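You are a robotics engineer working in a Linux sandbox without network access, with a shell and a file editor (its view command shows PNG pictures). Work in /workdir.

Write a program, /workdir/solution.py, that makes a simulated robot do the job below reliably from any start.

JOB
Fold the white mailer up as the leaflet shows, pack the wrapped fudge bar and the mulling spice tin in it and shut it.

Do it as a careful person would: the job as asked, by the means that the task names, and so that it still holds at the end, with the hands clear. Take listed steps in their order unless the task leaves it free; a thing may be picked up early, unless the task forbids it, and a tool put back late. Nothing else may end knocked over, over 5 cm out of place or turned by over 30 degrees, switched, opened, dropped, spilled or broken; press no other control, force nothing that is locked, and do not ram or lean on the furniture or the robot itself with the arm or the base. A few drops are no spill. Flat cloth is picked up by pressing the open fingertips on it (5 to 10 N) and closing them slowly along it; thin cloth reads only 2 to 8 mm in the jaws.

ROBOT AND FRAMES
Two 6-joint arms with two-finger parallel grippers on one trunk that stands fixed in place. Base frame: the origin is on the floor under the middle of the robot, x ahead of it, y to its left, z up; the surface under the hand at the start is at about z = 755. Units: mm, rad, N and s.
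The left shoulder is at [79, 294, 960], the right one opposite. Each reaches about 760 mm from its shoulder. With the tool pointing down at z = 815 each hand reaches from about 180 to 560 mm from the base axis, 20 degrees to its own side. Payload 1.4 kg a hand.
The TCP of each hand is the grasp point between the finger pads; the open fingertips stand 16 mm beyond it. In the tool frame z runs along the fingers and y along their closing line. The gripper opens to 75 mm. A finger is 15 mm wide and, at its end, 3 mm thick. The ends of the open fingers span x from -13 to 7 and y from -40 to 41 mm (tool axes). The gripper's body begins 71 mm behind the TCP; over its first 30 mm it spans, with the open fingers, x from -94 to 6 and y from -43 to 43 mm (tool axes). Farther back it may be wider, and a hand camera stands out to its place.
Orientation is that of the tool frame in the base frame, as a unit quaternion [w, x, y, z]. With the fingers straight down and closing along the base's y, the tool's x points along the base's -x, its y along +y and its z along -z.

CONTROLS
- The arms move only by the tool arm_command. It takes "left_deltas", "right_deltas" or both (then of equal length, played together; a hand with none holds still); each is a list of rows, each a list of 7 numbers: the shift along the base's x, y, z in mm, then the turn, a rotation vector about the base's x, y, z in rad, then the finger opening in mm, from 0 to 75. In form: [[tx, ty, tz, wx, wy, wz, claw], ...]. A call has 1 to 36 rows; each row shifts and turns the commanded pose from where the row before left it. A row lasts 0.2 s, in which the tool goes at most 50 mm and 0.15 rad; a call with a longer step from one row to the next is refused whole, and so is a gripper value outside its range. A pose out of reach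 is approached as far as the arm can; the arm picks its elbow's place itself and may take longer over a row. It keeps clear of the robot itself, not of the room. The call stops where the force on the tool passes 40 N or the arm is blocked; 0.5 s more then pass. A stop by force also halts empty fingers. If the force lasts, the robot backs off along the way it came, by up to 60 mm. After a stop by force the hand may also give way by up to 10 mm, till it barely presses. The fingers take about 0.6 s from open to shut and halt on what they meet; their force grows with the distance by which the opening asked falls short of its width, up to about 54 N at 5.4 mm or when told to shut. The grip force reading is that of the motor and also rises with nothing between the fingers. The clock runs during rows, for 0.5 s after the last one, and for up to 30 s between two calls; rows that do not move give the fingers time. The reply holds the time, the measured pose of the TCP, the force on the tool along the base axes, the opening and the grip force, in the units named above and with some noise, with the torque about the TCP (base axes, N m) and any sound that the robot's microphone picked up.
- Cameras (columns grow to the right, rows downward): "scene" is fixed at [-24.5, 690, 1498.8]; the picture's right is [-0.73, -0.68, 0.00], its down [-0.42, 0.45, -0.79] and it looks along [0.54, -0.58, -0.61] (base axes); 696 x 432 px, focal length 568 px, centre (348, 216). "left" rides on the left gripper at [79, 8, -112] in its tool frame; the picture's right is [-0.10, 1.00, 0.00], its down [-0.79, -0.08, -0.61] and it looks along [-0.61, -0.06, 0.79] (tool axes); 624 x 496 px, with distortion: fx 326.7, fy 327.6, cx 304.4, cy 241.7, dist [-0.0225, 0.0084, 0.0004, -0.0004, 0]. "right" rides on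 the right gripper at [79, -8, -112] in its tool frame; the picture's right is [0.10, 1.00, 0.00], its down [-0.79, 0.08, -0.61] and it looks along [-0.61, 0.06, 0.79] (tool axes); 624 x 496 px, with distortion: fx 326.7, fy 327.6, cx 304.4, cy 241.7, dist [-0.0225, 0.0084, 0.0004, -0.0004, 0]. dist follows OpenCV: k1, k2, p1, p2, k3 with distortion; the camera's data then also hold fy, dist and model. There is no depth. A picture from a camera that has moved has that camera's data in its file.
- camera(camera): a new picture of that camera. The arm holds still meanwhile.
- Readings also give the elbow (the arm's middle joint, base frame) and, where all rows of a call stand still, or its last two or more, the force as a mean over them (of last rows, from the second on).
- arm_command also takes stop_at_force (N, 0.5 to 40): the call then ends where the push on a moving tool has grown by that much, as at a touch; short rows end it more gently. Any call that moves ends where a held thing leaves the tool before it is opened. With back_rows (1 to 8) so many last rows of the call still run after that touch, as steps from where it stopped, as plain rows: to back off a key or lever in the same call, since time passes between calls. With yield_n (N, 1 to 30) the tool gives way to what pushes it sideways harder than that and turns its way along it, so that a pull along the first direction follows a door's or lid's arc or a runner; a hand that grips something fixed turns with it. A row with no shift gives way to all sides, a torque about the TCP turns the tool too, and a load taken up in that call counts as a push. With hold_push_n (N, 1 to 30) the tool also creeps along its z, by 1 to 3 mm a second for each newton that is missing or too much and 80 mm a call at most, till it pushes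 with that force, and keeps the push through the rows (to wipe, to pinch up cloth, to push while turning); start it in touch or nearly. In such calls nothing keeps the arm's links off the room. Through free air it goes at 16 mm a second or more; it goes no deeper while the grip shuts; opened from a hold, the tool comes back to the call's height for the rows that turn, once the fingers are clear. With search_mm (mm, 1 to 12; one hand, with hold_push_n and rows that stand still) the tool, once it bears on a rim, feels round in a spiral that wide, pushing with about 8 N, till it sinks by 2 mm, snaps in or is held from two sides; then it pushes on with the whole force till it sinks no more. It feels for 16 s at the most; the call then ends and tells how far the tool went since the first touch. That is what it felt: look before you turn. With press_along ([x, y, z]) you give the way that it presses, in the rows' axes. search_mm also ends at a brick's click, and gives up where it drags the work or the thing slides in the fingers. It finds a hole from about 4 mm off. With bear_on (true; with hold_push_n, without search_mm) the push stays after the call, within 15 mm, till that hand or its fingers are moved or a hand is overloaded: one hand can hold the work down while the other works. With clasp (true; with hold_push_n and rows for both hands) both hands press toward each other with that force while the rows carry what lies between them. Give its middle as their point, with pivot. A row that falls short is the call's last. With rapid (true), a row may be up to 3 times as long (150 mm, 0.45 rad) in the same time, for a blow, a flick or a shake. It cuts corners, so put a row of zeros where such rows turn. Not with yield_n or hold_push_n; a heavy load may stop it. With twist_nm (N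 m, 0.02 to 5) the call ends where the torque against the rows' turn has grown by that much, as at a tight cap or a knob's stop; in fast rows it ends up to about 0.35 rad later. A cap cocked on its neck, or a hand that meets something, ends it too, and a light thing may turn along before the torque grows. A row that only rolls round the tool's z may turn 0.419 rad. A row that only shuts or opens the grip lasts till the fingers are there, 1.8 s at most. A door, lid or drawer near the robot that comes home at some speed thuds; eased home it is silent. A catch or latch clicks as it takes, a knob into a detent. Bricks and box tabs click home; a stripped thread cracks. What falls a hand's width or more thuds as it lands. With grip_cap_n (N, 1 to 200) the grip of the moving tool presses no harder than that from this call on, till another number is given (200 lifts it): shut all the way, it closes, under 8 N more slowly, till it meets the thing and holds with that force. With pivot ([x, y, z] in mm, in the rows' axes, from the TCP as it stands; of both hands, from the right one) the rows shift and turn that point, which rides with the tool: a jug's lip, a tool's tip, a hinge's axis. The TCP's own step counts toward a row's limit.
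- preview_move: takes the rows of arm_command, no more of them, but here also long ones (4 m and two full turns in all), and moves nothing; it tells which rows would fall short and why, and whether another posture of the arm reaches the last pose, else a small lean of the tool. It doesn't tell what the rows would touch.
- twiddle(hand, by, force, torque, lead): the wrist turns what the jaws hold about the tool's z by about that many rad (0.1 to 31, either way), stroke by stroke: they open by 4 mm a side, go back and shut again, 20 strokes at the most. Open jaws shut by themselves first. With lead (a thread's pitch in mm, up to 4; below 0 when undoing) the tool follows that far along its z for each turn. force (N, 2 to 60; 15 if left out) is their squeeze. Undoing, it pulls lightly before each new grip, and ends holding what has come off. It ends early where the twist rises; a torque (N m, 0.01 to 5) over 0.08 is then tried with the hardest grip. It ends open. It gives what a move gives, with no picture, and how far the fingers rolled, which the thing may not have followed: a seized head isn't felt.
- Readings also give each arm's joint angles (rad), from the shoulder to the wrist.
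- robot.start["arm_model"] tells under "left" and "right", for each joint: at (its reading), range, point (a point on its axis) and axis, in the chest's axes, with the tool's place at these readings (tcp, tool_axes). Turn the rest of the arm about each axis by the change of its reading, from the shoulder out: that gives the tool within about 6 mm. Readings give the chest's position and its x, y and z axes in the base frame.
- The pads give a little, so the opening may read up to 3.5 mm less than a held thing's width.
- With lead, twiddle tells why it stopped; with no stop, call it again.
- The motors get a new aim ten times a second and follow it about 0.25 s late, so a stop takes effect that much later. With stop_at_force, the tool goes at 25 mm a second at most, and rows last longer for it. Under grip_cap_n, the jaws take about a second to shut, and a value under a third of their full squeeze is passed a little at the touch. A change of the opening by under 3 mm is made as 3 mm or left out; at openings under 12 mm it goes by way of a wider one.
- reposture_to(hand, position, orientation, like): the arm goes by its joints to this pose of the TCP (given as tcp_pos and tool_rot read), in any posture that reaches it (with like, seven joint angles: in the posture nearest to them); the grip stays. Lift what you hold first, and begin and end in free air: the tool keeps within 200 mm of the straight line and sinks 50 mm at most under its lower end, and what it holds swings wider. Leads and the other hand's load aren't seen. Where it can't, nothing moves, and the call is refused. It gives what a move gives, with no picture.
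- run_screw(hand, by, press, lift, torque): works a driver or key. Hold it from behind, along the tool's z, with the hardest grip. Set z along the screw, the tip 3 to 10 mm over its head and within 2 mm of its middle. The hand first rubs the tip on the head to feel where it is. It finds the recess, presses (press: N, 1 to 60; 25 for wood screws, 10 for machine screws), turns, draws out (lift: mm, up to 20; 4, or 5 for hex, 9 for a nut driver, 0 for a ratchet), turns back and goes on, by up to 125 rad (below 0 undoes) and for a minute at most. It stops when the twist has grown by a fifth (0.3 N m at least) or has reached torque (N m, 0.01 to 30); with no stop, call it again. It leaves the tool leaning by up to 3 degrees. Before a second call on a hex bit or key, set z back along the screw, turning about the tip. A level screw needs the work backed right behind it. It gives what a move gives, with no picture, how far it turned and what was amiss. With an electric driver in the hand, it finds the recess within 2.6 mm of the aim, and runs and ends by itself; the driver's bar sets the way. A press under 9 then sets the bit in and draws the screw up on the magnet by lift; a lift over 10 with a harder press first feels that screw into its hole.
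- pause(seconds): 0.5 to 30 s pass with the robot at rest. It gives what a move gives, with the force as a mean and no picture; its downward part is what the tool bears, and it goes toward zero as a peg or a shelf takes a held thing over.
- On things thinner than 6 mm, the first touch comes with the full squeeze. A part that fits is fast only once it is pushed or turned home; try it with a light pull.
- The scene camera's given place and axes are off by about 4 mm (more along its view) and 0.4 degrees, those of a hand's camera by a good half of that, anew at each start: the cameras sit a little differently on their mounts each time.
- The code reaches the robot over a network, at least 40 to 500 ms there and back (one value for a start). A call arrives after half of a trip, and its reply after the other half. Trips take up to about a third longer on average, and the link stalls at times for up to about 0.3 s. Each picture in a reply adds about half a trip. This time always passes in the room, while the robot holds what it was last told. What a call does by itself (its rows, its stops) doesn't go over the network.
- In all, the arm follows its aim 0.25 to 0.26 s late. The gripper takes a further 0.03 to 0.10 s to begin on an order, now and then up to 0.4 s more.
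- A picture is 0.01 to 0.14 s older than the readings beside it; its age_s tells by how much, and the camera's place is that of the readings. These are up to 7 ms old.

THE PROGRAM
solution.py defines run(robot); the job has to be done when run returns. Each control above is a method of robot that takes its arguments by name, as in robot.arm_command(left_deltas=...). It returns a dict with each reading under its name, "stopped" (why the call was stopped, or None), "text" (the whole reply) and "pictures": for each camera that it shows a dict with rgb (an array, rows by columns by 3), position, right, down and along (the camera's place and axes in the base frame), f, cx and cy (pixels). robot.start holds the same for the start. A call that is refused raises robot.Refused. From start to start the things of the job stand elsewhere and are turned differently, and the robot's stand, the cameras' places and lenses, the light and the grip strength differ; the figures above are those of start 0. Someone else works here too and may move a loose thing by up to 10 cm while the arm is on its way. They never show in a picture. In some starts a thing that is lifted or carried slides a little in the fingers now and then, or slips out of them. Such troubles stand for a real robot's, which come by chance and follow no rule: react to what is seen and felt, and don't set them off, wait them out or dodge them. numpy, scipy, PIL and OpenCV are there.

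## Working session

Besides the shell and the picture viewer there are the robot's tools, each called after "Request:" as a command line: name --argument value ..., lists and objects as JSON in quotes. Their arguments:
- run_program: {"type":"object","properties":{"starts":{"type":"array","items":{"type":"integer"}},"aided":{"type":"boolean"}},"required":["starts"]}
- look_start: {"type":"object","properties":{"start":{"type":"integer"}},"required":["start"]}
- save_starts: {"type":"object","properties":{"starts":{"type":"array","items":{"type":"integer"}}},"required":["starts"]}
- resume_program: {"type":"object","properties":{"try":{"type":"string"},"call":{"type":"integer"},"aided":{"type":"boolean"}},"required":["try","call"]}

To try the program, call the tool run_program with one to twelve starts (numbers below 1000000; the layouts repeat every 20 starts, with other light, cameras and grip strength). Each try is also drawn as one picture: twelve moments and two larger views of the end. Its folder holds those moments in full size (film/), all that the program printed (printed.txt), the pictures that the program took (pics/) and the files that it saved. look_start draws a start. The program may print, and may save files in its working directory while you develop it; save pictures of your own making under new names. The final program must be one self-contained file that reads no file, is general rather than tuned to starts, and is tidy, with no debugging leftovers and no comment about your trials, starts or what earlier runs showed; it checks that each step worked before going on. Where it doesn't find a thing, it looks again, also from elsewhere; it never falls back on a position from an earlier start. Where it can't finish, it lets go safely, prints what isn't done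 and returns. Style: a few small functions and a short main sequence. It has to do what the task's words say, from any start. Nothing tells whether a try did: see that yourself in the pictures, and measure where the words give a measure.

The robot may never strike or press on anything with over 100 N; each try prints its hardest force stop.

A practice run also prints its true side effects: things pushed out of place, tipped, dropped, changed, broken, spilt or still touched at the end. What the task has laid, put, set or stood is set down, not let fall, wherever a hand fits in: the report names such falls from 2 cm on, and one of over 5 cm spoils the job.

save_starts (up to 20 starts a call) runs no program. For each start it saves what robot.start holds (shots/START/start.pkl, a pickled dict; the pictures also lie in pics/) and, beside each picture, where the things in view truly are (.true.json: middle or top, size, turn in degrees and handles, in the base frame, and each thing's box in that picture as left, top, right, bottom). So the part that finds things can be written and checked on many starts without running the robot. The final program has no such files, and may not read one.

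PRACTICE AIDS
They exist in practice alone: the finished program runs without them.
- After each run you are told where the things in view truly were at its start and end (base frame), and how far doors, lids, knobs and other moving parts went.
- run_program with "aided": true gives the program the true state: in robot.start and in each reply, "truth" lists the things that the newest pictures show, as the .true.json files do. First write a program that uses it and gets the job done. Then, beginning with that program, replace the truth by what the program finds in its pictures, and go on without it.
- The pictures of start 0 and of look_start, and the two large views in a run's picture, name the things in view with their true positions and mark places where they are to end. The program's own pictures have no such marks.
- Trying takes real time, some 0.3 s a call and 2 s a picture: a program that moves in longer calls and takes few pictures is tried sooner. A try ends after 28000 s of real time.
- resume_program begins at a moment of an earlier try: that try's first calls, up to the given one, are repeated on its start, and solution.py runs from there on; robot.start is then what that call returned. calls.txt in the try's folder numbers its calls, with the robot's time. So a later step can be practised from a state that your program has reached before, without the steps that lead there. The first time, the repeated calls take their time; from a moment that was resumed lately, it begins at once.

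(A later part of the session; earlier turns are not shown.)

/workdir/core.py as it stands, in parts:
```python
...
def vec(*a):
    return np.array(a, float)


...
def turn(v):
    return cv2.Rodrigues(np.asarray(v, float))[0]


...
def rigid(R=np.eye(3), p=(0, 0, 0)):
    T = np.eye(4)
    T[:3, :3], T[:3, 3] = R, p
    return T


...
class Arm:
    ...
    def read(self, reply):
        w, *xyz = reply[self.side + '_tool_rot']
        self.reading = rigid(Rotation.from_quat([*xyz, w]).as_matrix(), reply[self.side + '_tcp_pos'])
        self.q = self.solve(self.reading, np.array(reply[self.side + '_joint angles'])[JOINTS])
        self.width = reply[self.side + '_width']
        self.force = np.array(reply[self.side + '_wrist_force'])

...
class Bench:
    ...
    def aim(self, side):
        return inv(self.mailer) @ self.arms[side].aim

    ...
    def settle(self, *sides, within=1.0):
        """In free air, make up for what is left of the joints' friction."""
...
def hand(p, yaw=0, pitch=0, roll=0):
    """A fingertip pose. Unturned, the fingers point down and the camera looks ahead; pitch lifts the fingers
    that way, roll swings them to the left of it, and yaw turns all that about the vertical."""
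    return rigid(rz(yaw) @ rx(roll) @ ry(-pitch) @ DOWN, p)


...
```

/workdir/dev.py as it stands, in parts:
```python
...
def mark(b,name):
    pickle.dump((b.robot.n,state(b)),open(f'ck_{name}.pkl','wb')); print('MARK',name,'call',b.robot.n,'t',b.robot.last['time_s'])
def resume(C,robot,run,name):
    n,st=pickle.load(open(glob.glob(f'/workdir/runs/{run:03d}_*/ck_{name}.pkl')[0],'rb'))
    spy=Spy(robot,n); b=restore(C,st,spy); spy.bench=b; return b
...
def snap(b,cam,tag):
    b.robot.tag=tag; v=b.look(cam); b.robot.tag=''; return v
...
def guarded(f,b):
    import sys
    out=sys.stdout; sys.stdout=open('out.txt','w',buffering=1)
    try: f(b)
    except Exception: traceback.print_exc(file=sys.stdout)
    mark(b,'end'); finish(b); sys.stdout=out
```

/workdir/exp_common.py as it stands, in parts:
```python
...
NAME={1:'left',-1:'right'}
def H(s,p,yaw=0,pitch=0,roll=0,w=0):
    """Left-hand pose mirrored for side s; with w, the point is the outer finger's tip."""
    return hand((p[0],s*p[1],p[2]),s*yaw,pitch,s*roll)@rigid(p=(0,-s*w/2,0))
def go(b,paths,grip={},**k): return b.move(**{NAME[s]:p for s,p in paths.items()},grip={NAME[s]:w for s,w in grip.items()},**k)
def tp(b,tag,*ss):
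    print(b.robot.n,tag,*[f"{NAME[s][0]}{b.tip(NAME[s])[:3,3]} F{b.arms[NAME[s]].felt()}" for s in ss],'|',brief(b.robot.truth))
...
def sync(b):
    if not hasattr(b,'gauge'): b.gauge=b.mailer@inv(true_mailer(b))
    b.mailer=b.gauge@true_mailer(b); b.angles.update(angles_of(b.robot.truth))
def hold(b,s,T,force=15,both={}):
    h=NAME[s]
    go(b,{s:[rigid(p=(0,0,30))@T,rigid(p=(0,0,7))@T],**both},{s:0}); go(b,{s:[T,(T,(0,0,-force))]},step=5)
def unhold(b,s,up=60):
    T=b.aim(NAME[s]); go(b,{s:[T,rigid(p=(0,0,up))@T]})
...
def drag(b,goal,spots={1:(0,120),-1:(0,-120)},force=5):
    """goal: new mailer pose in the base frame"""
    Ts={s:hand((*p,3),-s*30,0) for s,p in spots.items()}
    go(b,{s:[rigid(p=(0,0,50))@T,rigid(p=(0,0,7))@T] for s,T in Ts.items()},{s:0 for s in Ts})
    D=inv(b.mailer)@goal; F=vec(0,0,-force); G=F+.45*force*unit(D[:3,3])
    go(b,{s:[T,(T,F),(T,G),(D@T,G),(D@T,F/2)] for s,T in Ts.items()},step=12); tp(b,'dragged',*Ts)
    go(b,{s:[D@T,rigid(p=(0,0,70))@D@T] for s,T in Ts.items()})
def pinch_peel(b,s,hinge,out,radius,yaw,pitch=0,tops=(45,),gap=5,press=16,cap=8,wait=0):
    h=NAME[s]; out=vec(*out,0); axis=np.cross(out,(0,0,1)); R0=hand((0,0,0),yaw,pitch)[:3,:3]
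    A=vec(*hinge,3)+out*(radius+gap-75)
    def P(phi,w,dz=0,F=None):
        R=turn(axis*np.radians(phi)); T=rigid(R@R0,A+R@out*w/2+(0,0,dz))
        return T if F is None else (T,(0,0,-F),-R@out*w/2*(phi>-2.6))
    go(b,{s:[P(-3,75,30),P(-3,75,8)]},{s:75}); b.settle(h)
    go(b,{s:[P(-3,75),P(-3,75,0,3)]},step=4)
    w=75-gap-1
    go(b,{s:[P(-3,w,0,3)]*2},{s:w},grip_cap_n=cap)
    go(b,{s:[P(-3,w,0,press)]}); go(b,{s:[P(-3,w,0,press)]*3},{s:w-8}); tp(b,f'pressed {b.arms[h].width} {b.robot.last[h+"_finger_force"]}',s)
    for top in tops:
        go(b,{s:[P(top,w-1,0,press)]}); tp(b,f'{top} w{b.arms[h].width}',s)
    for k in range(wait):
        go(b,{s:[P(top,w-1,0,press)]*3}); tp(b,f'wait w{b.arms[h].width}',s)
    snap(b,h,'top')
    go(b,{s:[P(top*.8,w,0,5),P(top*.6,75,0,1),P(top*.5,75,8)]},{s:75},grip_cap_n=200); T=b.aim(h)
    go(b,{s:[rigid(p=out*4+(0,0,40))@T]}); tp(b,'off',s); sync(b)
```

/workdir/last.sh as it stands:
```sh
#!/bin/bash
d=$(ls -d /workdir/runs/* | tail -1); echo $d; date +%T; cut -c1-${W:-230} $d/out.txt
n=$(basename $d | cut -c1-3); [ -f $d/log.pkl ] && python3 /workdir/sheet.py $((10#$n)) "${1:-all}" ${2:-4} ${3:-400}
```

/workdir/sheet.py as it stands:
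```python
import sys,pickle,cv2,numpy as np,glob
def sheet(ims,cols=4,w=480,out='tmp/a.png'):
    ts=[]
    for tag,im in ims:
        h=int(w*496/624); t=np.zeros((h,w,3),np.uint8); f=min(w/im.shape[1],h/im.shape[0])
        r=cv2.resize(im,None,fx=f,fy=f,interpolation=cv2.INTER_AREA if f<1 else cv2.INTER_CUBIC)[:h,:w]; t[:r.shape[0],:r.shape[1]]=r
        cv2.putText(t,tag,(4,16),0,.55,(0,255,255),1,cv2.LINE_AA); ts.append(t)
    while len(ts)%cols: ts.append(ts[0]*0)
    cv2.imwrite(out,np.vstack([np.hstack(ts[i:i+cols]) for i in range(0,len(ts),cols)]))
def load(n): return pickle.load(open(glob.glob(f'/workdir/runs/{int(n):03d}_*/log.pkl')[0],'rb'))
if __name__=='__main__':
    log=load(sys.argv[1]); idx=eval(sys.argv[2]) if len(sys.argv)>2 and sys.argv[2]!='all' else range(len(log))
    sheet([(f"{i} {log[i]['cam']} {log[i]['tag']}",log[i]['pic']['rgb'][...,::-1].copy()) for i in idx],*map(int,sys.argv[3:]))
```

```bash
cd /workdir && python3 - <<'E'
s=open('exp_common.py').read()
i=s.index('def pinch_peel')
s=s[:i]+'''def pinch_peel(b,s,hinge,out,radius,yaw,pitch=0,tops=(45,),gap=5,press=24,cap=18,back=9):
    h=NAME[s]; out=vec(*out,0); axis=np.cross(out,(0,0,1)); R0=hand((0,0,0),yaw,pitch)[:3,:3]
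    A=vec(*hinge,3)-out*back; W=min(75,back+radius+gap); w=W-gap
    def P(phi,w,dz=0,F=None):
        R=turn(axis*np.radians(phi)); T=rigid(R@R0,A+R@out*w/2+(0,0,dz))
        return T if F is None else (T,(0,0,-F),-R@out*w/2*(phi>-2.6))
    go(b,{s:[P(-3,W,30),P(-3,W,8)]},{s:W}); b.settle(h)
    go(b,{s:[P(-3,W),P(-3,W,0,3)]},step=4)
    go(b,{s:[P(-3,w,0,3)]*2},{s:w-1},grip_cap_n=8)
    go(b,{s:[P(-3,w,0,press)]}); go(b,{s:[P(-3,w,0,press)]*3},{s:w-12},grip_cap_n=cap); tp(b,f'pressed {b.arms[h].width} {b.robot.last[h+"_finger_force"]}',s)
    for top in tops:
        go(b,{s:[P(top,w-1,0,press)]}); tp(b,f'{top} w{b.arms[h].width} {b.robot.last[h+"_finger_force"]}',s)
    snap(b,h,'top')
    go(b,{s:[P(top*.8,w,0,5),P(top*.6,W,0,1),P(top*.5,W,8)]},{s:W},grip_cap_n=200); T=b.aim(h)
    go(b,{s:[rigid(p=out*4+(0,0,40))@T]}); tp(b,'off',s); sync(b)
def hold_side(b,s,force=24,y=178):
    T=H(s,(0,y,3),-90,35)
    go(b,{s:[rigid(p=(0,0,50))@T,rigid(p=(0,0,7))@T]},{s:75}); go(b,{s:[T,(T,(0,0,-force))]},step=5)
'''
open('exp_common.py','w').write(s)
E
cat > solution.py <<'E'
import sys; sys.path.insert(0,'/workdir')
from exp_common import *
def main(b):
    s=1;h='left'
    go(b,{1:[hand((120,110,110),0,15)]}); snap(b,'left','0'); sync(b)
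    pinch_peel(b,1,(176,77.3),(0,1),53.7,0,10,(8,16,24,32,40))
    go(b,{1:[H(s,(176,160,60),0,0,-20)]}); hold_side(b,-1); snap(b,'scene','hold'); sync(b); mark(b,'wing')
    R=-52; r=112
    def U(a,y=80,rest=0,rad=0,under=2):
        t=np.radians(a); T=H(s,(54+r*np.cos(t)+under*np.sin(t),y,r*np.sin(t)-under*np.cos(t)+4),0,0,R)
        f=max(0,4.5*min(a-rest,.3*a+12)+70*np.cos(t))/r; rad=rad*f
        return T,vec(-f*np.sin(t)-rad*np.cos(t),-s*1.5*max(0,1-a/80),f*np.cos(t)-rad*np.sin(t))
    go(b,{s:[H(s,(170,160,30),0,0,R),H(s,(170,142,9),0,0,R)]},{s:0}); b.settle(h)
    go(b,{s:[H(s,(170,130,5),0,0,R),(H(s,(168,84,5),0,0,R),(0,-s*2,0))]},step=6); tp(b,'in',s); snap(b,h,'in')
    for a in(10,25,40,55,70,85,100,115,130,142):
        r=np.interp(a,[10,55,85],[112,105,95])
        go(b,{s:[U(a-5,np.interp(a,[10,70],[80,70]),rad=.4*(a>60)),U(a,np.interp(a,[10,70],[80,70]),rad=.4*(a>60))]},step=8); tp(b,f'{a}',s)
        if a in(55,100,142): snap(b,'scene',f'{a}')
    go(b,{s:[U(a,70,85) for a in(125,110,95,80,70)]+[U(65,170,85)[0]]},step=12); tp(b,'off',s); snap(b,'scene','off')
def run(robot): guarded(main,resume(C,robot,23,'placed'))
E
```

```text
(no output)
```

Request:
resume_program --try "023_start1" --call 33 --aided true

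```text
start 1: the program ran to its end; ended at 68 s after 14 calls; force stops 0; side effects: gift box lid is still touched; gift box left dust is still touched; picture: runs/025_start1/film.png
truly, at the start (base frame, mm): white mailer middle [325.0, 80.0, 756.0], turned -90.0 degrees; wrapped fudge bar middle [493.0, 380.0, 764.0], turned 13.0 degrees; white mailer inside top [329.0, 80.0, 758.0], turned -90.0 degrees; mulling spice tin middle [490.0, -304.0, 764.0], turned -168.0 degrees; white mailer left inner wall middle [325.0, 266.0, 756.0], turned to 0.0 degrees (shut 90.0, open 0.0); white mailer left wall top middle [325.0, 233.0, 756.0], turned to 0.0 degrees (shut 90.0, open 0.0); white mailer right inner wall middle [325.0, -106.0, 756.0], turned to 0.0 degrees (shut 90.0, open 0.0); white mailer left front ear middle [242.0, 189.0, 756.0], turned to -0.0 degrees (shut 90.0, open 0.0); white mailer left outer wall middle [325.0, 199.0, 756.0], turned to -0.0 degrees (shut 90.0, open 0.0); white mailer right wall top middle [325.0, -73.0, 756.0], turned to 0.0 degrees (shut 90.0, open 0.0); white mailer left back ear middle [408.0, 189.0, 756.0], turned to 0.0 degrees (shut 90.0, open 0.0); white mailer right outer wall middle [325.0, -39.0, 756.0], turned to -0.0 degrees (shut 90.0, open 0.0)
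truly, at the end (base frame, mm): white mailer middle [315.0, 34.0, 757.0], turned -89.0 degrees; wrapped fudge bar middle [493.0, 380.0, 764.0], turned 13.0 degrees; white mailer inside top [319.0, 34.0, 758.0], turned -89.0 degrees; mulling spice tin middle [490.0, -304.0, 764.0], turned -168.0 degrees; white mailer left lid wing middle [481.0, 132.0, 770.0], turned to 36.0 degrees (shut 90.0, open 0.0); white mailer lid middle [483.0, 37.0, 756.0], turned to 0.1 degrees (shut 90.0, open 0.0); white mailer left back ear middle [396.0, 144.0, 757.0], turned to 0.2 degrees (shut 90.0, open 0.0); white mailer tuck flap middle [562.0, 38.0, 757.0], turned to 0.3 degrees (shut 90.0, open 0.0); white mailer back wall middle [400.0, 35.0, 757.0], turned to -0.1 degrees (shut 90.0, open 0.0); white mailer right inner wall middle [319.0, -153.0, 757.0], turned to -0.0 degrees (shut 90.0, open 0.0); white mailer right wall top middle [318.0, -119.0, 757.0], turned to 0.4 degrees (shut 90.0, open 0.0); white mailer right outer wall middle [318.0, -85.0, 757.0], turned to 0.0 degrees (shut 90.0, open 0.0); white mailer left outer wall middle [313.0, 153.0, 757.0], turned to 0.1 degrees (shut 90.0, open 0.0); white mailer right front ear middle [234.0, -77.0, 757.0], turned to 0.1 degrees (shut 90.0, open 0.0); white mailer right lid wing middle [485.0, -63.0, 757.0], turned to 0.1 degrees (shut 90.0, open 0.0); white mailer left wall top middle [313.0, 186.0, 757.0], turned to 0.2 degrees (shut 90.0, open 0.0)
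truly, parts that move: white mailer left inner wall turns from 90 (shut) to 0 (open) degrees: 0 at the start, 0 to 0 on the way, -0 at the end; white mailer left wall top turns from 90 (shut) to 0 (open) degrees: 0 at the start, 0 to 0.2 on the way, 0.2 at the end; white mailer right inner wall turns from 90 (shut) to 0 (open) degrees: 0 at the start, 0 to 0 on the way, -0 at the end; white mailer left front ear turns from 90 (shut) to 0 (open) degrees: -0 at the start, -0 to -0 on the way, 0 at the end; white mailer left outer wall turns from 90 (shut) to 0 (open) degrees: -0 at the start, -0 to 0.1 on the way, 0.1 at the end; white mailer right wall top turns from 90 (shut) to 0 (open) degrees: 0 at the start, 0 to 0.4 on the way, 0.4 at the end; white mailer left back ear turns from 90 (shut) to 0 (open) degrees: 0 at the start, 0 to 0.2 on the way, 0.2 at the end; white mailer right outer wall turns from 90 (shut) to 0 (open) degrees: -0 at the start, -0 to -0 on the way, 0 at the end
```

```bash
cd /workdir && ./last.sh all 4 400
```

```text
/workdir/runs/025_start1
19:56:59
43 pressed 52.2 8.5 l[173.  105.1  -0.1] F[  0.1  -0.3 -24.1] | M315,34,1 y1 t0 
44 8 w52.0 7.0 l[173.4 104.4   5.4] F[  0.2   3.3 -23.3] | M315,34,1 y1 t0 LW=11
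45 16 w51.7 6.3 l[173.9 102.1   9.7] F[  0.1   3.3 -22.8] | M315,34,1 y1 t0 LW=19
46 24 w51.4 3.7 l[173.9  99.5  13.2] F[ -0.2   3.1 -22.2] | M315,34,1 y1 t0 LW=28
47 32 w50.9 1.2 l[175.2  96.3  16.8] F[ -0.3   2.8 -21.9] | M315,34,1 y1 t0 LW=36
Traceback (most recent call last):
  File "/workdir/dev.py", line 53, in guarded
    try: f(b)
         ~^^^
  File "solution.py", line 6, in main
    pinch_peel(b,1,(176,77.3),(0,1),53.7,0,10,(8,16,24,32,40))
    ~~~~~~~~~~^^^^^^^^^^^^^^^^^^^^^^^^^^^^^^^^^^^^^^^^^^^^^^^^
  File "/workdir/exp_common.py", line 75, in pinch_peel
    go(b,{s:[P(top,w-1,0,press)]}); tp(b,f'{top} w{b.arms[h].width} {b.robot.last[h+"_finger_force"]}',s)
    ~~^^^^^^^^^^^^^^^^^^^^^^^^^^^^
  File "/workdir/exp_common.py", line 28, in go
    def go(b,paths,grip={},**k): return b.move(**{NAME[s]:p for s,p in paths.items()},grip={NAME[s]:w for s,w in grip.items()},**k)
                                        ~~~~~~^^^^^^^^^^^^^^^^^^^^^^^^^^^^^^^^^^^^^^^^^^^^^^^^^^^^^^^^^^^^^^^^^^^^^^^^^^^^^^^^^^^^^
  File "/workdir/core.py", line 417, in move
    rows[side] += [arm.row(blend(A, B, f), a + f * (b - a), grip.get(side, arm.grip))
                   ~~~~~~~^^^^^^^^^^^^^^^^^^^^^^^^^^^^^^^^^^^^^^^^^^^^^^^^^^^^^^^^^^^
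  File "/workdir/core.py", line 146, in row
    self.wanted = self.joints_for(pose, self.wanted)
                  ~~~~~~~~~~~~~~~^^^^^^^^^^^^^^^^^^^
  File "/workdir/core.py", line 141, in joints_for
    return self.solve(rigid(p=-self.shift) @ pose @ rigid(p=-TIP), q + self.offsets) - self.offsets
           ~~~~~~~~~~^^^^^^^^^^^^^^^^^^^^^^^^^^^^^^^^^^^^^^^^^^^^^^^^^^^^^^^^^^^^^^^
  File "/workdir/core.py", line 131, in solve
    raise Stuck(f'the {self.side} hand cannot reach {goal[:3, 3].round()}')
core.Stuck: the left hand cannot reach [490. 131. 789.]
MARK end call 47 t 68.0
```

View /workdir/tmp/a.png

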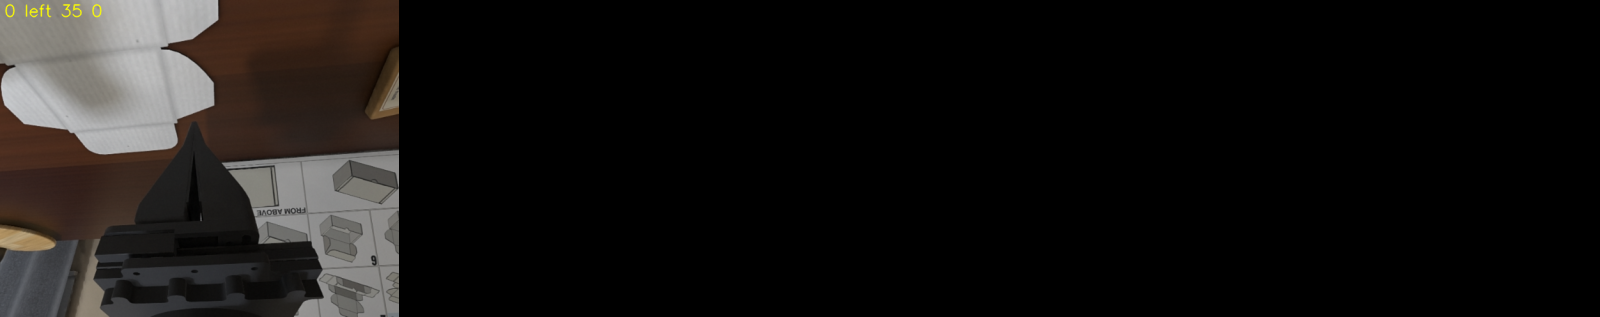

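```bash
cd /workdir && python3 - <<'E'
s=open('exp_common.py').read()
s=s.replace("go(b,{s:[P(-3,w,0,press)]}); go(b,{s:[P(-3,w,0,press)]*3},{s:w-12},grip_cap_n=cap)","go(b,{s:[P(-2.5,w,0,press)]}); go(b,{s:[P(-2.5,w,0,press)]*3},{s:w-12},grip_cap_n=cap)")
open('exp_common.py','w').write(s)
E
cat > solution.py <<'E'
import sys; sys.path.insert(0,'/workdir')
from exp_common import *
def main(b):
    s=1;h='left'
    go(b,{1:[hand((40,110,110),-90)]}); snap(b,'left','0'); sync(b)
    pinch_peel(b,1,(54,106),(1,0),60,-90,-12,(10,20,30,40,50,58,65),gap=4,back=9,cap=14,press=26)
    snap(b,'left','off');snap(b,'scene','off')
def run(robot): guarded(main,resume(C,robot,23,'placed'))
E
```

```text
(no output)
```

Request:
resume_program --try "023_start1" --call 33 --aided true

```text
start 1: the program ran to its end; ended at 83 s after 22 calls; force stops 0; side effects: gift box left side is still touched; picture: runs/026_start1/film.png
truly, at the start (base frame, mm): white mailer middle [325.0, 80.0, 756.0], turned -90.0 degrees; wrapped fudge bar middle [493.0, 380.0, 764.0], turned 13.0 degrees; white mailer inside top [329.0, 80.0, 758.0], turned -90.0 degrees; mulling spice tin middle [490.0, -304.0, 764.0], turned -168.0 degrees; white mailer left inner wall middle [325.0, 266.0, 756.0], turned to 0.0 degrees (shut 90.0, open 0.0); white mailer left wall top middle [325.0, 233.0, 756.0], turned to 0.0 degrees (shut 90.0, open 0.0); white mailer right inner wall middle [325.0, -106.0, 756.0], turned to 0.0 degrees (shut 90.0, open 0.0); white mailer left front ear middle [242.0, 189.0, 756.0], turned to -0.0 degrees (shut 90.0, open 0.0); white mailer left outer wall middle [325.0, 199.0, 756.0], turned to -0.0 degrees (shut 90.0, open 0.0); white mailer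 right wall top middle [325.0, -73.0, 756.0], turned to 0.0 degrees (shut 90.0, open 0.0); white mailer left back ear middle [408.0, 189.0, 756.0], turned to 0.0 degrees (shut 90.0, open 0.0); white mailer right outer wall middle [325.0, -39.0, 756.0], turned to -0.0 degrees (shut 90.0, open 0.0)
truly, at the end (base frame, mm): white mailer middle [306.0, 35.0, 757.0], turned -91.0 degrees; wrapped fudge bar middle [493.0, 380.0, 764.0], turned 13.0 degrees; white mailer inside top [310.0, 35.0, 758.0], turned -91.0 degrees; mulling spice tin middle [490.0, -304.0, 764.0], turned -168.0 degrees; white mailer left back ear middle [390.0, 142.0, 765.0], turned to 0.0 degrees (shut 90.0, open 0.0); white mailer left lid wing middle [471.0, 131.0, 788.0], turned to 0.0 degrees (shut 90.0, open 0.0); white mailer left outer wall middle [308.0, 154.0, 757.0], turned to 0.0 degrees (shut 90.0, open 0.0); white mailer back wall middle [389.0, 34.0, 765.0], turned to 16.3 degrees (shut 90.0, open 0.0); white mailer left wall top middle [309.0, 188.0, 757.0], turned to 1.1 degrees (shut 90.0, open 0.0); white mailer left inner wall middle [310.0, 221.0, 758.0], turned to 1.1 degrees (shut 90.0, open 0.0); white mailer lid middle [469.0, 32.0, 788.0], turned to -0.4 degrees (shut 90.0, open 0.0); white mailer right inner wall middle [302.0, -151.0, 757.0], turned to 0.0 degrees (shut 90.0, open 0.0); white mailer right wall top middle [303.0, -118.0, 757.0], turned to 0.4 degrees (shut 90.0, open 0.0); white mailer left front ear middle [225.0, 146.0, 757.0], turned to 1.2 degrees (shut 90.0, open 0.0); white mailer right outer wall middle [304.0, -84.0, 757.0], turned to 0.1 degrees (shut 90.0, open 0.0); white mailer right back ear middle [386.0, -75.0, 765.0], turned to 0.0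 degrees (shut 90.0, open 0.0)
truly, parts that move: white mailer left inner wall turns from 90 (shut) to 0 (open) degrees: 0 at the start, 0 to 1.6 on the way, 1.1 at the end; white mailer left wall top turns from 90 (shut) to 0 (open) degrees: 0 at the start, 0 to 2.4 on the way, 1.1 at the end; white mailer right inner wall turns from 90 (shut) to 0 (open) degrees: 0 at the start, 0 to 0 on the way, 0 at the end; white mailer left front ear turns from 90 (shut) to 0 (open) degrees: -0 at the start, -0 to 1.3 on the way, 1.2 at the end; white mailer left outer wall turns from 90 (shut) to 0 (open) degrees: -0 at the start, -4.7 to 1.5 on the way, 0 at the end; white mailer right wall top turns from 90 (shut) to 0 (open) degrees: 0 at the start, 0 to 0.4 on the way, 0.4 at the end; white mailer left back ear turns from 90 (shut) to 0 (open) degrees: 0 at the start, 0 to 9.7 on the way, 0 at the end; white mailer right outer wall turns from 90 (shut) to 0 (open) degrees: -0 at the start, -0 to 0.4 on the way, 0.1 at the end
```

```bash
cd /workdir && ./last.sh all 4 400
```

```text
/workdir/runs/026_start1
19:59:15
43 pressed 66.6 12.7 l[ 80.9 103.    3.9] F[  3.9   0.8 -26.4] | M316,32,0 y0 t0 
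44 10 w66.2 10.2 l[ 78.2 102.   10.5] F[  4.6   1.2 -26. ] | M316,32,1 y0 t1 back=13 LBE=6 LO=1
45 20 w64.6 10.4 l[ 74.7 102.5  15.5] F[  5.    1.4 -25.7] | M316,32,2 y0 t1 back=24 LBE=9 LFE=1 LO=1
46 30 w58.1 7.1 l[ 74.6 101.1  20. ] F[  4.    1.1 -24.5] | M316,32,2 y0 t1 back=33 LBE=10 LFE=1 LO=1
47 40 w57.4 3.8 l[ 69.6 102.4  22.2] F[  3.5   0.8 -23.3] | M316,32,3 y0 t1 back=43 LBE=10 LFE=1 LO=2
  STOP 48 stopped in row 2 (left hand): the held thing left the tool; the commanded pose is now the measured one
48 50 w56.6 0.2 l[ 69.9 108.5  35.7] F[0. 0. 0.] | M316,38,3 y0 t1 back=15 LFE=1 LI=2 LO=-5 LT=2
49 58 w54.2 0.1 l[ 61.2 103.7  22.4] F[ -0.8  -0.1 -20.8] | M314,36,2 y0 t1 back=15 LFE=1 LI=1 LO=1 LT=1
  TEXT 50 left hand out of reach, approached as fa d out of reach, approached as far as the arm can: row 2 (row 2: the arm would meet the robot's body; short by 3.0 mm and 0.07 rad)
50 65 w54.2 0.0 l[ 60.  104.   23.9] F[0. 0. 0.] | M314,36,1 y0 t1 back=15 LFE=1 LI=1 LO=1 LT=1
53 off l[ 76.3 103.   21. ] F[-9.2 -1.5 28.3] | M306,35,1 y-1 t0 back=16 LFE=1 LI=1 LT=1
MARK end call 55 t 82.5
```

View /workdir/tmp/a.png

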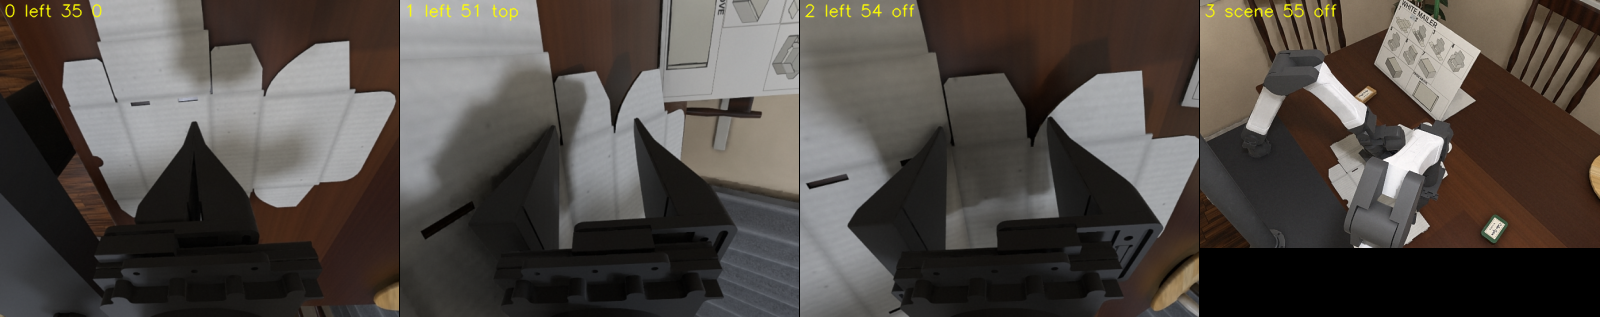

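```bash
cd /workdir && python3 - <<'E'
s=open('exp_common.py').read()
s=s.replace("{s:w-12},grip_cap_n=cap)","{s:w-9},grip_cap_n=cap)")
open('exp_common.py','w').write(s)
E
cp runs/025_start1/solution.py solution.py && sed -i 's/pinch_peel(b,1,(176,77.3),(0,1),53.7,0,10,(8,16,24,32,40))/pinch_peel(b,1,(176,77.3),(0,1),53.7,0,20,(20,38),back=12,cap=12,press=22)/' solution.py
```

```text
(no output)
```

Request:
resume_program --try "023_start1" --call 33 --aided true

```text
start 1: the program ran to its end; ended at 109 s after 38 calls; force stops 0; side effects: gift box right inner is still touched; picture: runs/027_start1/film.png
truly, at the start (base frame, mm): white mailer middle [325.0, 80.0, 756.0], turned -90.0 degrees; wrapped fudge bar middle [493.0, 380.0, 764.0], turned 13.0 degrees; white mailer inside top [329.0, 80.0, 758.0], turned -90.0 degrees; mulling spice tin middle [490.0, -304.0, 764.0], turned -168.0 degrees; white mailer left inner wall middle [325.0, 266.0, 756.0], turned to 0.0 degrees (shut 90.0, open 0.0); white mailer left wall top middle [325.0, 233.0, 756.0], turned to 0.0 degrees (shut 90.0, open 0.0); white mailer right inner wall middle [325.0, -106.0, 756.0], turned to 0.0 degrees (shut 90.0, open 0.0); white mailer left front ear middle [242.0, 189.0, 756.0], turned to -0.0 degrees (shut 90.0, open 0.0); white mailer left outer wall middle [325.0, 199.0, 756.0], turned to -0.0 degrees (shut 90.0, open 0.0); white mailer right wall top middle [325.0, -73.0, 756.0], turned to 0.0 degrees (shut 90.0, open 0.0); white mailer left back ear middle [408.0, 189.0, 756.0], turned to 0.0 degrees (shut 90.0, open 0.0); white mailer right outer wall middle [325.0, -39.0, 756.0], turned to -0.0 degrees (shut 90.0, open 0.0)
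truly, at the end (base frame, mm): white mailer middle [315.0, 33.0, 757.0], turned -89.0 degrees; wrapped fudge bar middle [493.0, 380.0, 764.0], turned 13.0 degrees; white mailer inside top [319.0, 33.0, 758.0], turned -89.0 degrees; mulling spice tin middle [490.0, -304.0, 764.0], turned -168.0 degrees; white mailer right inner wall middle [318.0, -153.0, 756.0], turned to 0.8 degrees (shut 90.0, open 0.0); white mailer right wall top middle [317.0, -120.0, 756.0], turned to -0.2 degrees (shut 90.0, open 0.0); white mailer right outer wall middle [317.0, -86.0, 757.0], turned to -0.6 degrees (shut 90.0, open 0.0); white mailer right back ear middle [400.0, -75.0, 757.0], turned to 1.3 degrees (shut 90.0, open 0.0); white mailer right front ear middle [233.0, -77.0, 758.0], turned to 1.3 degrees (shut 90.0, open 0.0); white mailer left back ear middle [397.0, 143.0, 757.0], turned to 0.1 degrees (shut 90.0, open 0.0); white mailer left lid wing middle [482.0, 133.0, 766.0], turned to 23.6 degrees (shut 90.0, open 0.0); white mailer left inner wall middle [313.0, 219.0, 757.0], turned to 0.2 degrees (shut 90.0, open 0.0); white mailer left wall top middle [313.0, 186.0, 757.0], turned to 0.3 degrees (shut 90.0, open 0.0); white mailer left outer wall middle [314.0, 152.0, 757.0], turned to -0.1 degrees (shut 90.0, open 0.0); white mailer right lid wing middle [484.0, -64.0, 757.0], turned to 0.3 degrees (shut 90.0, open 0.0); white mailer back wall middle [400.0, 34.0, 757.0], turned to -0.3 degrees (shut 90.0, open 0.0)
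truly, parts that move: white mailer left inner wall turns from 90 (shut) to 0 (open) degrees: 0 at the start, 0 to 0.2 on the way, 0.2 at the end; white mailer left wall top turns from 90 (shut) to 0 (open) degrees: 0 at the start, 0 to 0.3 on the way, 0.3 at the end; white mailer right inner wall turns from 90 (shut) to 0 (open) degrees: 0 at the start, 0 to 7.4 on the way, 0.8 at the end; white mailer left front ear turns from 90 (shut) to 0 (open) degrees: -0 at the start, -0.2 to -0 on the way, -0.2 at the end; white mailer left outer wall turns from 90 (shut) to 0 (open) degrees: -0 at the start, -0.4 to -0 on the way, -0.1 at the end; white mailer right wall top turns from 90 (shut) to 0 (open) degrees: 0 at the start, -0.7 to 7.6 on the way, -0.2 at the end; white mailer left back ear turns from 90 (shut) to 0 (open) degrees: 0 at the start, 0 to 0.2 on the way, 0.1 at the end; white mailer right outer wall turns from 90 (shut) to 0 (open) degrees: -0 at the start, -0.7 to 7.2 on the way, -0.6 at the end
```

```bash
cd /workdir && ./last.sh all 4 400
```

```text
/workdir/runs/027_start1
20:02:07
41 pressed 60.3 12.5 l[168.3 101.7  -1.6] F[  0.3   3.1 -21.9] | M315,33,1 y1 t0 
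42 20 w58.0 7.7 l[171.8  95.   12.7] F[  0.6   3.4 -21.1] | M315,33,1 y1 t0 LW=26
43 38 w56.1 0.1 l[172.7  88.2  20.5] F[  0.5   2.9 -20.6] | M315,33,1 y1 t0 LW=47
46 off l[175.2 103.5  59.4] F[ 0.  -0.5  0.8] | M315,33,1 y1 t0 LW=20
MARK wing call 50 t 76.7
55 in l[168.7  83.2   5.3] F[-0.7 -1.   0. ] | M315,33,1 y1 t0 LW=49 RI=1 RT=-1
57 10 l[162.9  80.8  24.7] F[-0.  -1.7 -0.1] | M315,32,11 y1 t5 back=1 LW=47 lid=1 RBE=1 RFE=1 RI=1 RO=2 RT=1
58 25 l[151.7  75.8  52.6] F[-0.1 -0.9  0.1] | M315,30,29 y1 t13 back=2 LW=37 lid=2 RBE=1 RFE=2 RI=4 RO=5 RT=4
59 40 l[132.6  72.1  74.9] F[ 0.4 -0.8  0.3] | M315,26,43 y1 t19 back=2 LW=30 lid=2 RBE=1 RFE=1 RI=6 RO=6 RT=6
60 55 l[114.4  71.4  91.5] F[-1.2 -0.4  0.3] | M315,24,50 y1 t22 back=2 LW=27 lid=1 RBE=1 RFE=1 RI=7 RO=7 RT=8
62 70 l[80.2 69.8 94.2] F[-0.4  0.3  0.8] | M315,33,1 y1 t0 LW=24 RBE=1 RFE=1 RI=1 RO=-1
63 85 l[52.6 70.5 94.8] F[-0.6  0.8  0.5] | M315,33,1 y1 t0 LW=24 RBE=1 RFE=1 RI=1 RO=-1
64 100 l[28.4 71.2 94.7] F[ 0.1 -0.2 -0.4] | M315,33,1 y1 t0 LW=24 RBE=1 RFE=1 RI=1 RO=-1
66 115 l[ 6.5 72.2 86.8] F[ 0.2 -0.6 -0.8] | M315,33,1 y1 t0 RBE=1 RFE=1 RI=1 RO=-1
67 130 l[-13.5  73.3  72.5] F[-0.1 -0.1 -0.4] | M315,33,1 y1 t0 RBE=1 RFE=1 RI=1 RO=-1
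68 142 l[-26.2  74.1  56.4] F[0.1 0.5 0.2] | M315,33,1 y1 t0 RBE=1 RFE=1 RI=1 RO=-1
70 off l[ 94.7 170.1  90.3] F[-0.4 -0.  -0.1] | M315,33,1 y1 t0 LW=24 RBE=1 RFE=1 RI=1 RO=-1
MARK end call 71 t 109.0
```

View /workdir/tmp/a.png

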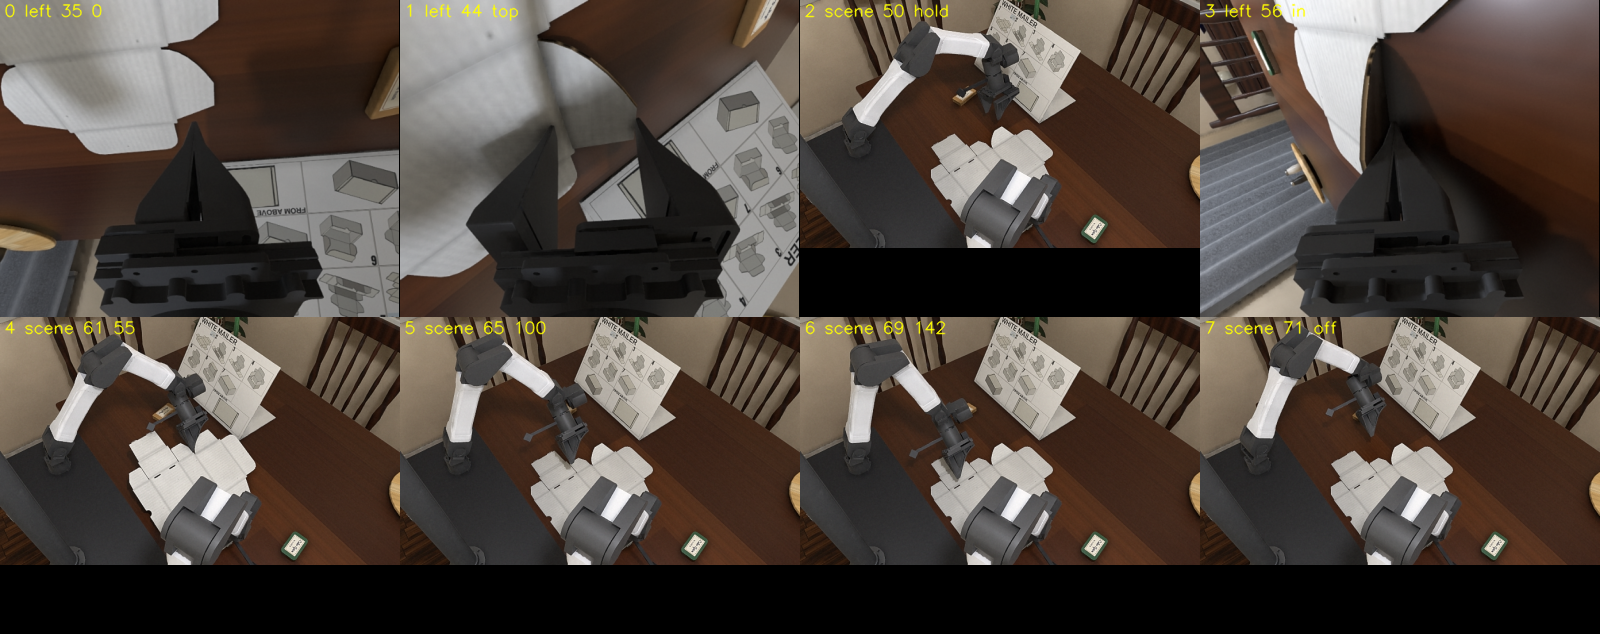

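```bash
cd /workdir && cat > solution.py <<'E'
import sys; sys.path.insert(0,'/workdir')
from exp_common import *
def main(b):
    s=1;h='left'
    unhold(b,-1); hold(b,-1,H(-1,(-10,30,3),-80,35),15)
    R=-52; r=112
    def U(a,rest=0,rad=0,under=2,y=None):
        r=np.interp(a,[10,55,85],[112,105,95]); y=y or np.interp(a,[10,70],[80,68])
        t=np.radians(a); T=H(s,(54+r*np.cos(t)+under*np.sin(t),y,r*np.sin(t)-under*np.cos(t)+4),0,0,R)
        f=max(0,5*min(a-rest,.3*a+12)+25*np.cos(t))/r; rad=rad*f
        return T,vec(-f*np.sin(t)-rad*np.cos(t),-s*1.5*max(0,1-a/80),f*np.cos(t)-rad*np.sin(t))
    go(b,{s:[H(s,(170,160,30),0,0,R),H(s,(170,142,9),0,0,R)]},{s:0}); b.settle(h)
    go(b,{s:[H(s,(170,130,5),0,0,R),(H(s,(168,84,5),0,0,R),(0,-s*2,0))]},step=6); tp(b,'in',s)
    for a in(10,25,40,55,70,85):
        go(b,{s:[U(a-7),U(a)]},step=8); tp(b,f'{a}',s)
    snap(b,'scene','85')
    go(b,{s:[U(a,46,y=68) for a in(75,65,55,48)]},step=8); tp(b,'down',s)
    unhold(b,-s); hold_side(b,-1); tp(b,'held',s); mark(b,'half')
    for a in(70,85,100,115,130,142):
        go(b,{s:[U(a-7,46,.4,y=68),U(a,46,.4,y=68)]},step=8); tp(b,f'{a}',s)
        if a in(100,142): snap(b,'scene',f'{a}')
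    go(b,{s:[U(a,85,y=68) for a in(125,110,95,80,70)]+[U(65,85,y=170)[0]]},step=12); tp(b,'off',s); snap(b,'scene','off')
def run(robot): guarded(main,resume(C,robot,27,'wing'))
E
```

```text
(no output)
```

Request:
resume_program --try "027_start1" --call 50 --aided true

```text
start 1: the program ran to its end; ended at 128 s after 29 calls; force stops 0; side effects: gift box right inner is still touched; picture: runs/028_start1/film.png
truly, at the start (base frame, mm): white mailer middle [325.0, 80.0, 756.0], turned -90.0 degrees; wrapped fudge bar middle [493.0, 380.0, 764.0], turned 13.0 degrees; white mailer inside top [329.0, 80.0, 758.0], turned -90.0 degrees; mulling spice tin middle [490.0, -304.0, 764.0], turned -168.0 degrees; white mailer left inner wall middle [325.0, 266.0, 756.0], turned to 0.0 degrees (shut 90.0, open 0.0); white mailer left wall top middle [325.0, 233.0, 756.0], turned to 0.0 degrees (shut 90.0, open 0.0); white mailer right inner wall middle [325.0, -106.0, 756.0], turned to 0.0 degrees (shut 90.0, open 0.0); white mailer left front ear middle [242.0, 189.0, 756.0], turned to -0.0 degrees (shut 90.0, open 0.0); white mailer left outer wall middle [325.0, 199.0, 756.0], turned to -0.0 degrees (shut 90.0, open 0.0); white mailer right wall top middle [325.0, -73.0, 756.0], turned to 0.0 degrees (shut 90.0, open 0.0); white mailer left back ear middle [408.0, 189.0, 756.0], turned to 0.0 degrees (shut 90.0, open 0.0); white mailer right outer wall middle [325.0, -39.0, 756.0], turned to -0.0 degrees (shut 90.0, open 0.0)
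truly, at the end (base frame, mm): white mailer middle [288.0, 18.0, 757.0], turned -85.0 degrees; wrapped fudge bar middle [493.0, 380.0, 764.0], turned 13.0 degrees; white mailer inside top [292.0, 18.0, 758.0], turned -85.0 degrees; mulling spice tin middle [490.0, -304.0, 764.0], turned -168.0 degrees; white mailer right inner wall middle [304.0, -168.0, 756.0], turned to 0.9 degrees (shut 90.0, open 0.0); white mailer right wall top middle [301.0, -135.0, 756.0], turned to -0.8 degrees (shut 90.0, open 0.0); white mailer right outer wall middle [298.0, -101.0, 757.0], turned to -0.0 degrees (shut 90.0, open 0.0); white mailer right back ear middle [374.0, -84.0, 775.0], turned to 0.1 degrees (shut 90.0, open 0.0); white mailer left lid wing middle [416.0, 126.0, 835.0], turned to 27.0 degrees (shut 90.0, open 0.0); white mailer right front ear middle [214.0, -98.0, 757.0], turned to 1.4 degrees (shut 90.0, open 0.0); white mailer left back ear middle [355.0, 132.0, 775.0], turned to 0.2 degrees (shut 90.0, open 0.0); white mailer right lid wing middle [438.0, -69.0, 828.0], turned to 1.7 degrees (shut 90.0, open 0.0); white mailer left inner wall middle [272.0, 203.0, 757.0], turned to -0.1 degrees (shut 90.0, open 0.0); white mailer left wall top middle [275.0, 170.0, 757.0], turned to 0.1 degrees (shut 90.0, open 0.0); white mailer back wall middle [366.0, 24.0, 775.0], turned to 38.2 degrees (shut 90.0, open 0.0); white mailer lid middle [430.0, 30.0, 827.0], turned to 0.8 degrees (shut 90.0, open 0.0)
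truly, parts that move: white mailer left inner wall turns from 90 (shut) to 0 (open) degrees: 0 at the start, -0.1 to 0 on the way, -0.1 at the end; white mailer left wall top turns from 90 (shut) to 0 (open) degrees: 0 at the start, 0 to 0.2 on the way, 0.1 at the end; white mailer right inner wall turns from 90 (shut) to 0 (open) degrees: 0 at the start, 0 to 1.5 on the way, 0.9 at the end; white mailer left front ear turns from 90 (shut) to 0 (open) degrees: -0 at the start, -0 to -0 on the way, 0 at the end; white mailer left outer wall turns from 90 (shut) to 0 (open) degrees: -0 at the start, -0.1 to -0 on the way, -0.1 at the end; white mailer right wall top turns from 90 (shut) to 0 (open) degrees: 0 at the start, -0.8 to 0.6 on the way, -0.8 at the end; white mailer left back ear turns from 90 (shut) to 0 (open) degrees: 0 at the start, 0 to 0.2 on the way, 0.2 at the end; white mailer right outer wall turns from 90 (shut) to 0 (open) degrees: -0 at the start, -0.1 to 2.4 on the way, -0 at the end
```

```bash
cd /workdir && ./last.sh all 4 400
```

```text
/workdir/runs/028_start1
20:05:45
58 in l[166.5  82.8   5.7] F[ 0.1 -1.3 -0.3] | M315,33,0 y1 t0 LW=51
59 10 l[161.9  81.8  17.2] F[ 0.  -0.7  0.9] | M315,33,0 y1 t0 back=5 LW=53 lid=1
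60 25 l[151.5  82.7  39.5] F[-0.5 -1.   2. ] | M315,33,0 y1 t0 back=16 LW=52 lid=6
61 40 l[140.7  83.3  60. ] F[-1.4 -2.1  2.6] | M315,33,0 y1 t0 back=28 LW=51 lid=6
62 55 l[122.9  83.2  79.2] F[-2.2 -3.4  1.5] | M315,33,0 y1 t0 back=43 LW=46 lid=6
63 70 l[95.5 76.7 90.2] F[-2.5 -2.6  1.2] | M315,33,0 y1 t0 back=64 LW=30 lid=6
64 85 l[69.2 76.8 94.7] F[-2.4 -4.  -0.7] | M315,33,0 y1 t0 back=80 LW=28 lid=6
66 down l[128.4  71.4  80.4] F[-0.  -2.2 -0. ] | M315,33,0 y1 t0 back=52 LW=35 lid=3
69 held l[128.6  71.1  80.5] F[-0.  -2.2  0. ] | M291,17,1 y4 t0 back=42 LW=28 lid=2 RI=1 RT=-1
MARK half call 69 t 111.7
70 70 l[85.9 69.6 93.7] F[-0.9 -0.2  0.6] | M291,17,1 y4 t0 back=56 LW=33 lid=3 RI=1 RT=-1
71 85 l[59.6 70.7 93.6] F[-1.3 -0.3  0. ] | M291,17,1 y4 t0 back=69 LW=28 lid=3 RI=1 RT=-1
72 100 l[39.8 72.  93.5] F[-1.6 -1.7 -1. ] | M290,17,1 y4 t0 back=79 LW=28 lid=3 RI=1 RT=-1 RW=-2
74 115 l[ 4.1 72.9 81.7] F[ 0.1 -0.6  0.3] | M288,17,9 y5 t4 back=80 LW=28 lid=3 RFE=2 RI=2 RO=2 RT=1
75 130 l[-16.2  72.8  69.8] F[ 0.  -0.2 -0.2] | M288,18,6 y5 t3 back=79 LW=27 lid=4 RFE=2 RI=1 RO=2
76 142 l[-27.9  73.7  54.9] F[ 0.5 -1.1 -0.5] | M288,18,4 y5 t2 back=79 LW=27 RFE=2 RI=1 RO=2 RT=-1
78 off l[ 98.4 170.4  96.2] F[ 0.3 -0.4 -0.5] | M288,18,1 y5 t0 back=38 LW=27 lid=1 RFE=1 RI=1 RT=-1 RW=2
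MARK end call 79 t 127.4
```

View /workdir/tmp/a.png

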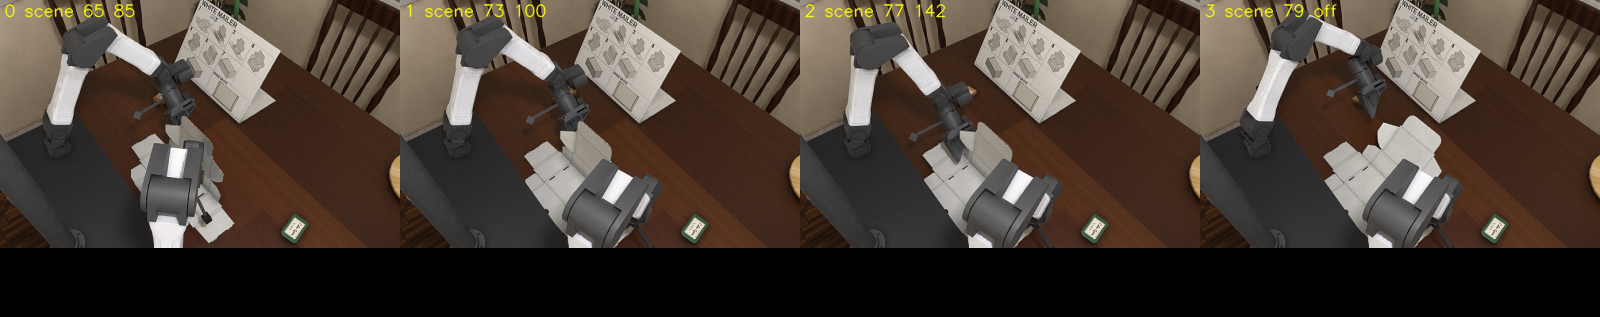

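```bash
cd /workdir && cat >> exp_common.py <<'E'
def torque(a,rest=0,k=6): return k*np.clip(a-rest,0,.3*a+12)
def behind(a,rest=0,rad=0,y=None,r=None,R=-52):
    r=r or np.interp(a,[10,55,85],[112,105,95]); y=y or np.interp(a,[10,70],[82,72])
    t=np.radians(a); T=H(1,(54+r*np.cos(t)+2*np.sin(t),y,r*np.sin(t)-2*np.cos(t)+4),0,0,R)
    f=(torque(a,rest)+30*np.cos(t))/r; rad=rad*f
    return T,vec(-f*np.sin(t)-rad*np.cos(t),-1.5*max(0,1-a/80),f*np.cos(t)-rad*np.sin(t))
def lift_lid(b):
    s=1; R=-52
    hold(b,-1,H(-1,(-10,30,3),-80,35),15)
    go(b,{s:[H(s,(170,160,30),0,0,R),H(s,(170,142,9),0,0,R)]},{s:0}); b.settle('left')
    go(b,{s:[H(s,(170,130,5),0,0,R),(H(s,(168,84,5),0,0,R),(0,-s*2,0))]},step=6); tp(b,'in',s)
    go(b,{s:[behind(a) for a in range(5,91,7)]},step=8); tp(b,'up',s)
    go(b,{s:[behind(a,46,y=78) for a in(75,65,55,45)]+[behind(33,46,y=100)[0],behind(30,46,y=175)[0]]},step=12); tp(b,'down',s)
    unhold(b,-1)
def front_arc(b,top=145,rest=18,y=65):
    s=1; w=30
    def F(a,gap=0,dz=0,rest=rest):
        t=np.radians(a); r=62 if a<=90 else 49
        p=vec(-54-r*np.cos(t)-1.5*np.sin(t)-gap,y,1.5+r*np.sin(t)-1.5*np.cos(t)-13*(a<=90)+dz); p[2]=max(p[2],3)
        f=vec(min(5,torque(a,rest)/62/np.sin(t)),0,0) if a<=90 else torque(a,rest)/r*vec(np.sin(t),0,np.cos(t))
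        return H(s,p,-90,25,0,-w),f
    go(b,{s:[F(rest,10,40)[0],F(rest,9)[0]]},{s:w}); b.settle('left')
    last=rest
    for a in(40,60,90,110,130,top):
        go(b,{s:[F(x) for x in np.linspace(last,a,4)]},step=6); last=a; tp(b,f'front {a}',s)
        if a in(90,top): snap(b,'left',f'{a}')
    go(b,{s:[F(a,rest=88) for a in(130,115,100,90,80)]+[F(80,15)[0],F(80,15,50)[0]]},step=10); tp(b,'front off',s)
E
cat > solution.py <<'E'
import sys; sys.path.insert(0,'/workdir')
from exp_common import *
def main(b):
    unhold(b,-1); lift_lid(b); snap(b,'scene','lid'); sync(b)
    drag(b,rigid(p=(70,0,0))@b.mailer,{1:(-10,135),-1:(-10,-135)}); snap(b,'scene','dragged'); sync(b); tp(b,'dragged'); mark(b,'dragged')
    go(b,{1:[hand((-70,60,90),-90)],-1:[H(-1,(0,220,100),-60,20)]}); snap(b,'left','front')
    pinch_peel(b,1,(-54,50),(-1,0),62,-90,0,(20,38),back=8,cap=12,press=22); mark(b,'peeled')
    go(b,{1:[hand((-105,75,70),-90,25)]})
    T=H(-1,(32,72,3),-90,38); go(b,{-1:[rigid(p=(0,0,50))@T,rigid(p=(0,0,7))@T]},{-1:36}); go(b,{-1:[T,(T,(0,0,-24))]},step=5); sync(b)
    front_arc(b,145,b.angles['front']); snap(b,'scene','end')
def run(robot): guarded(main,resume(C,robot,27,'wing'))
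E
```

```text
(no output)
```

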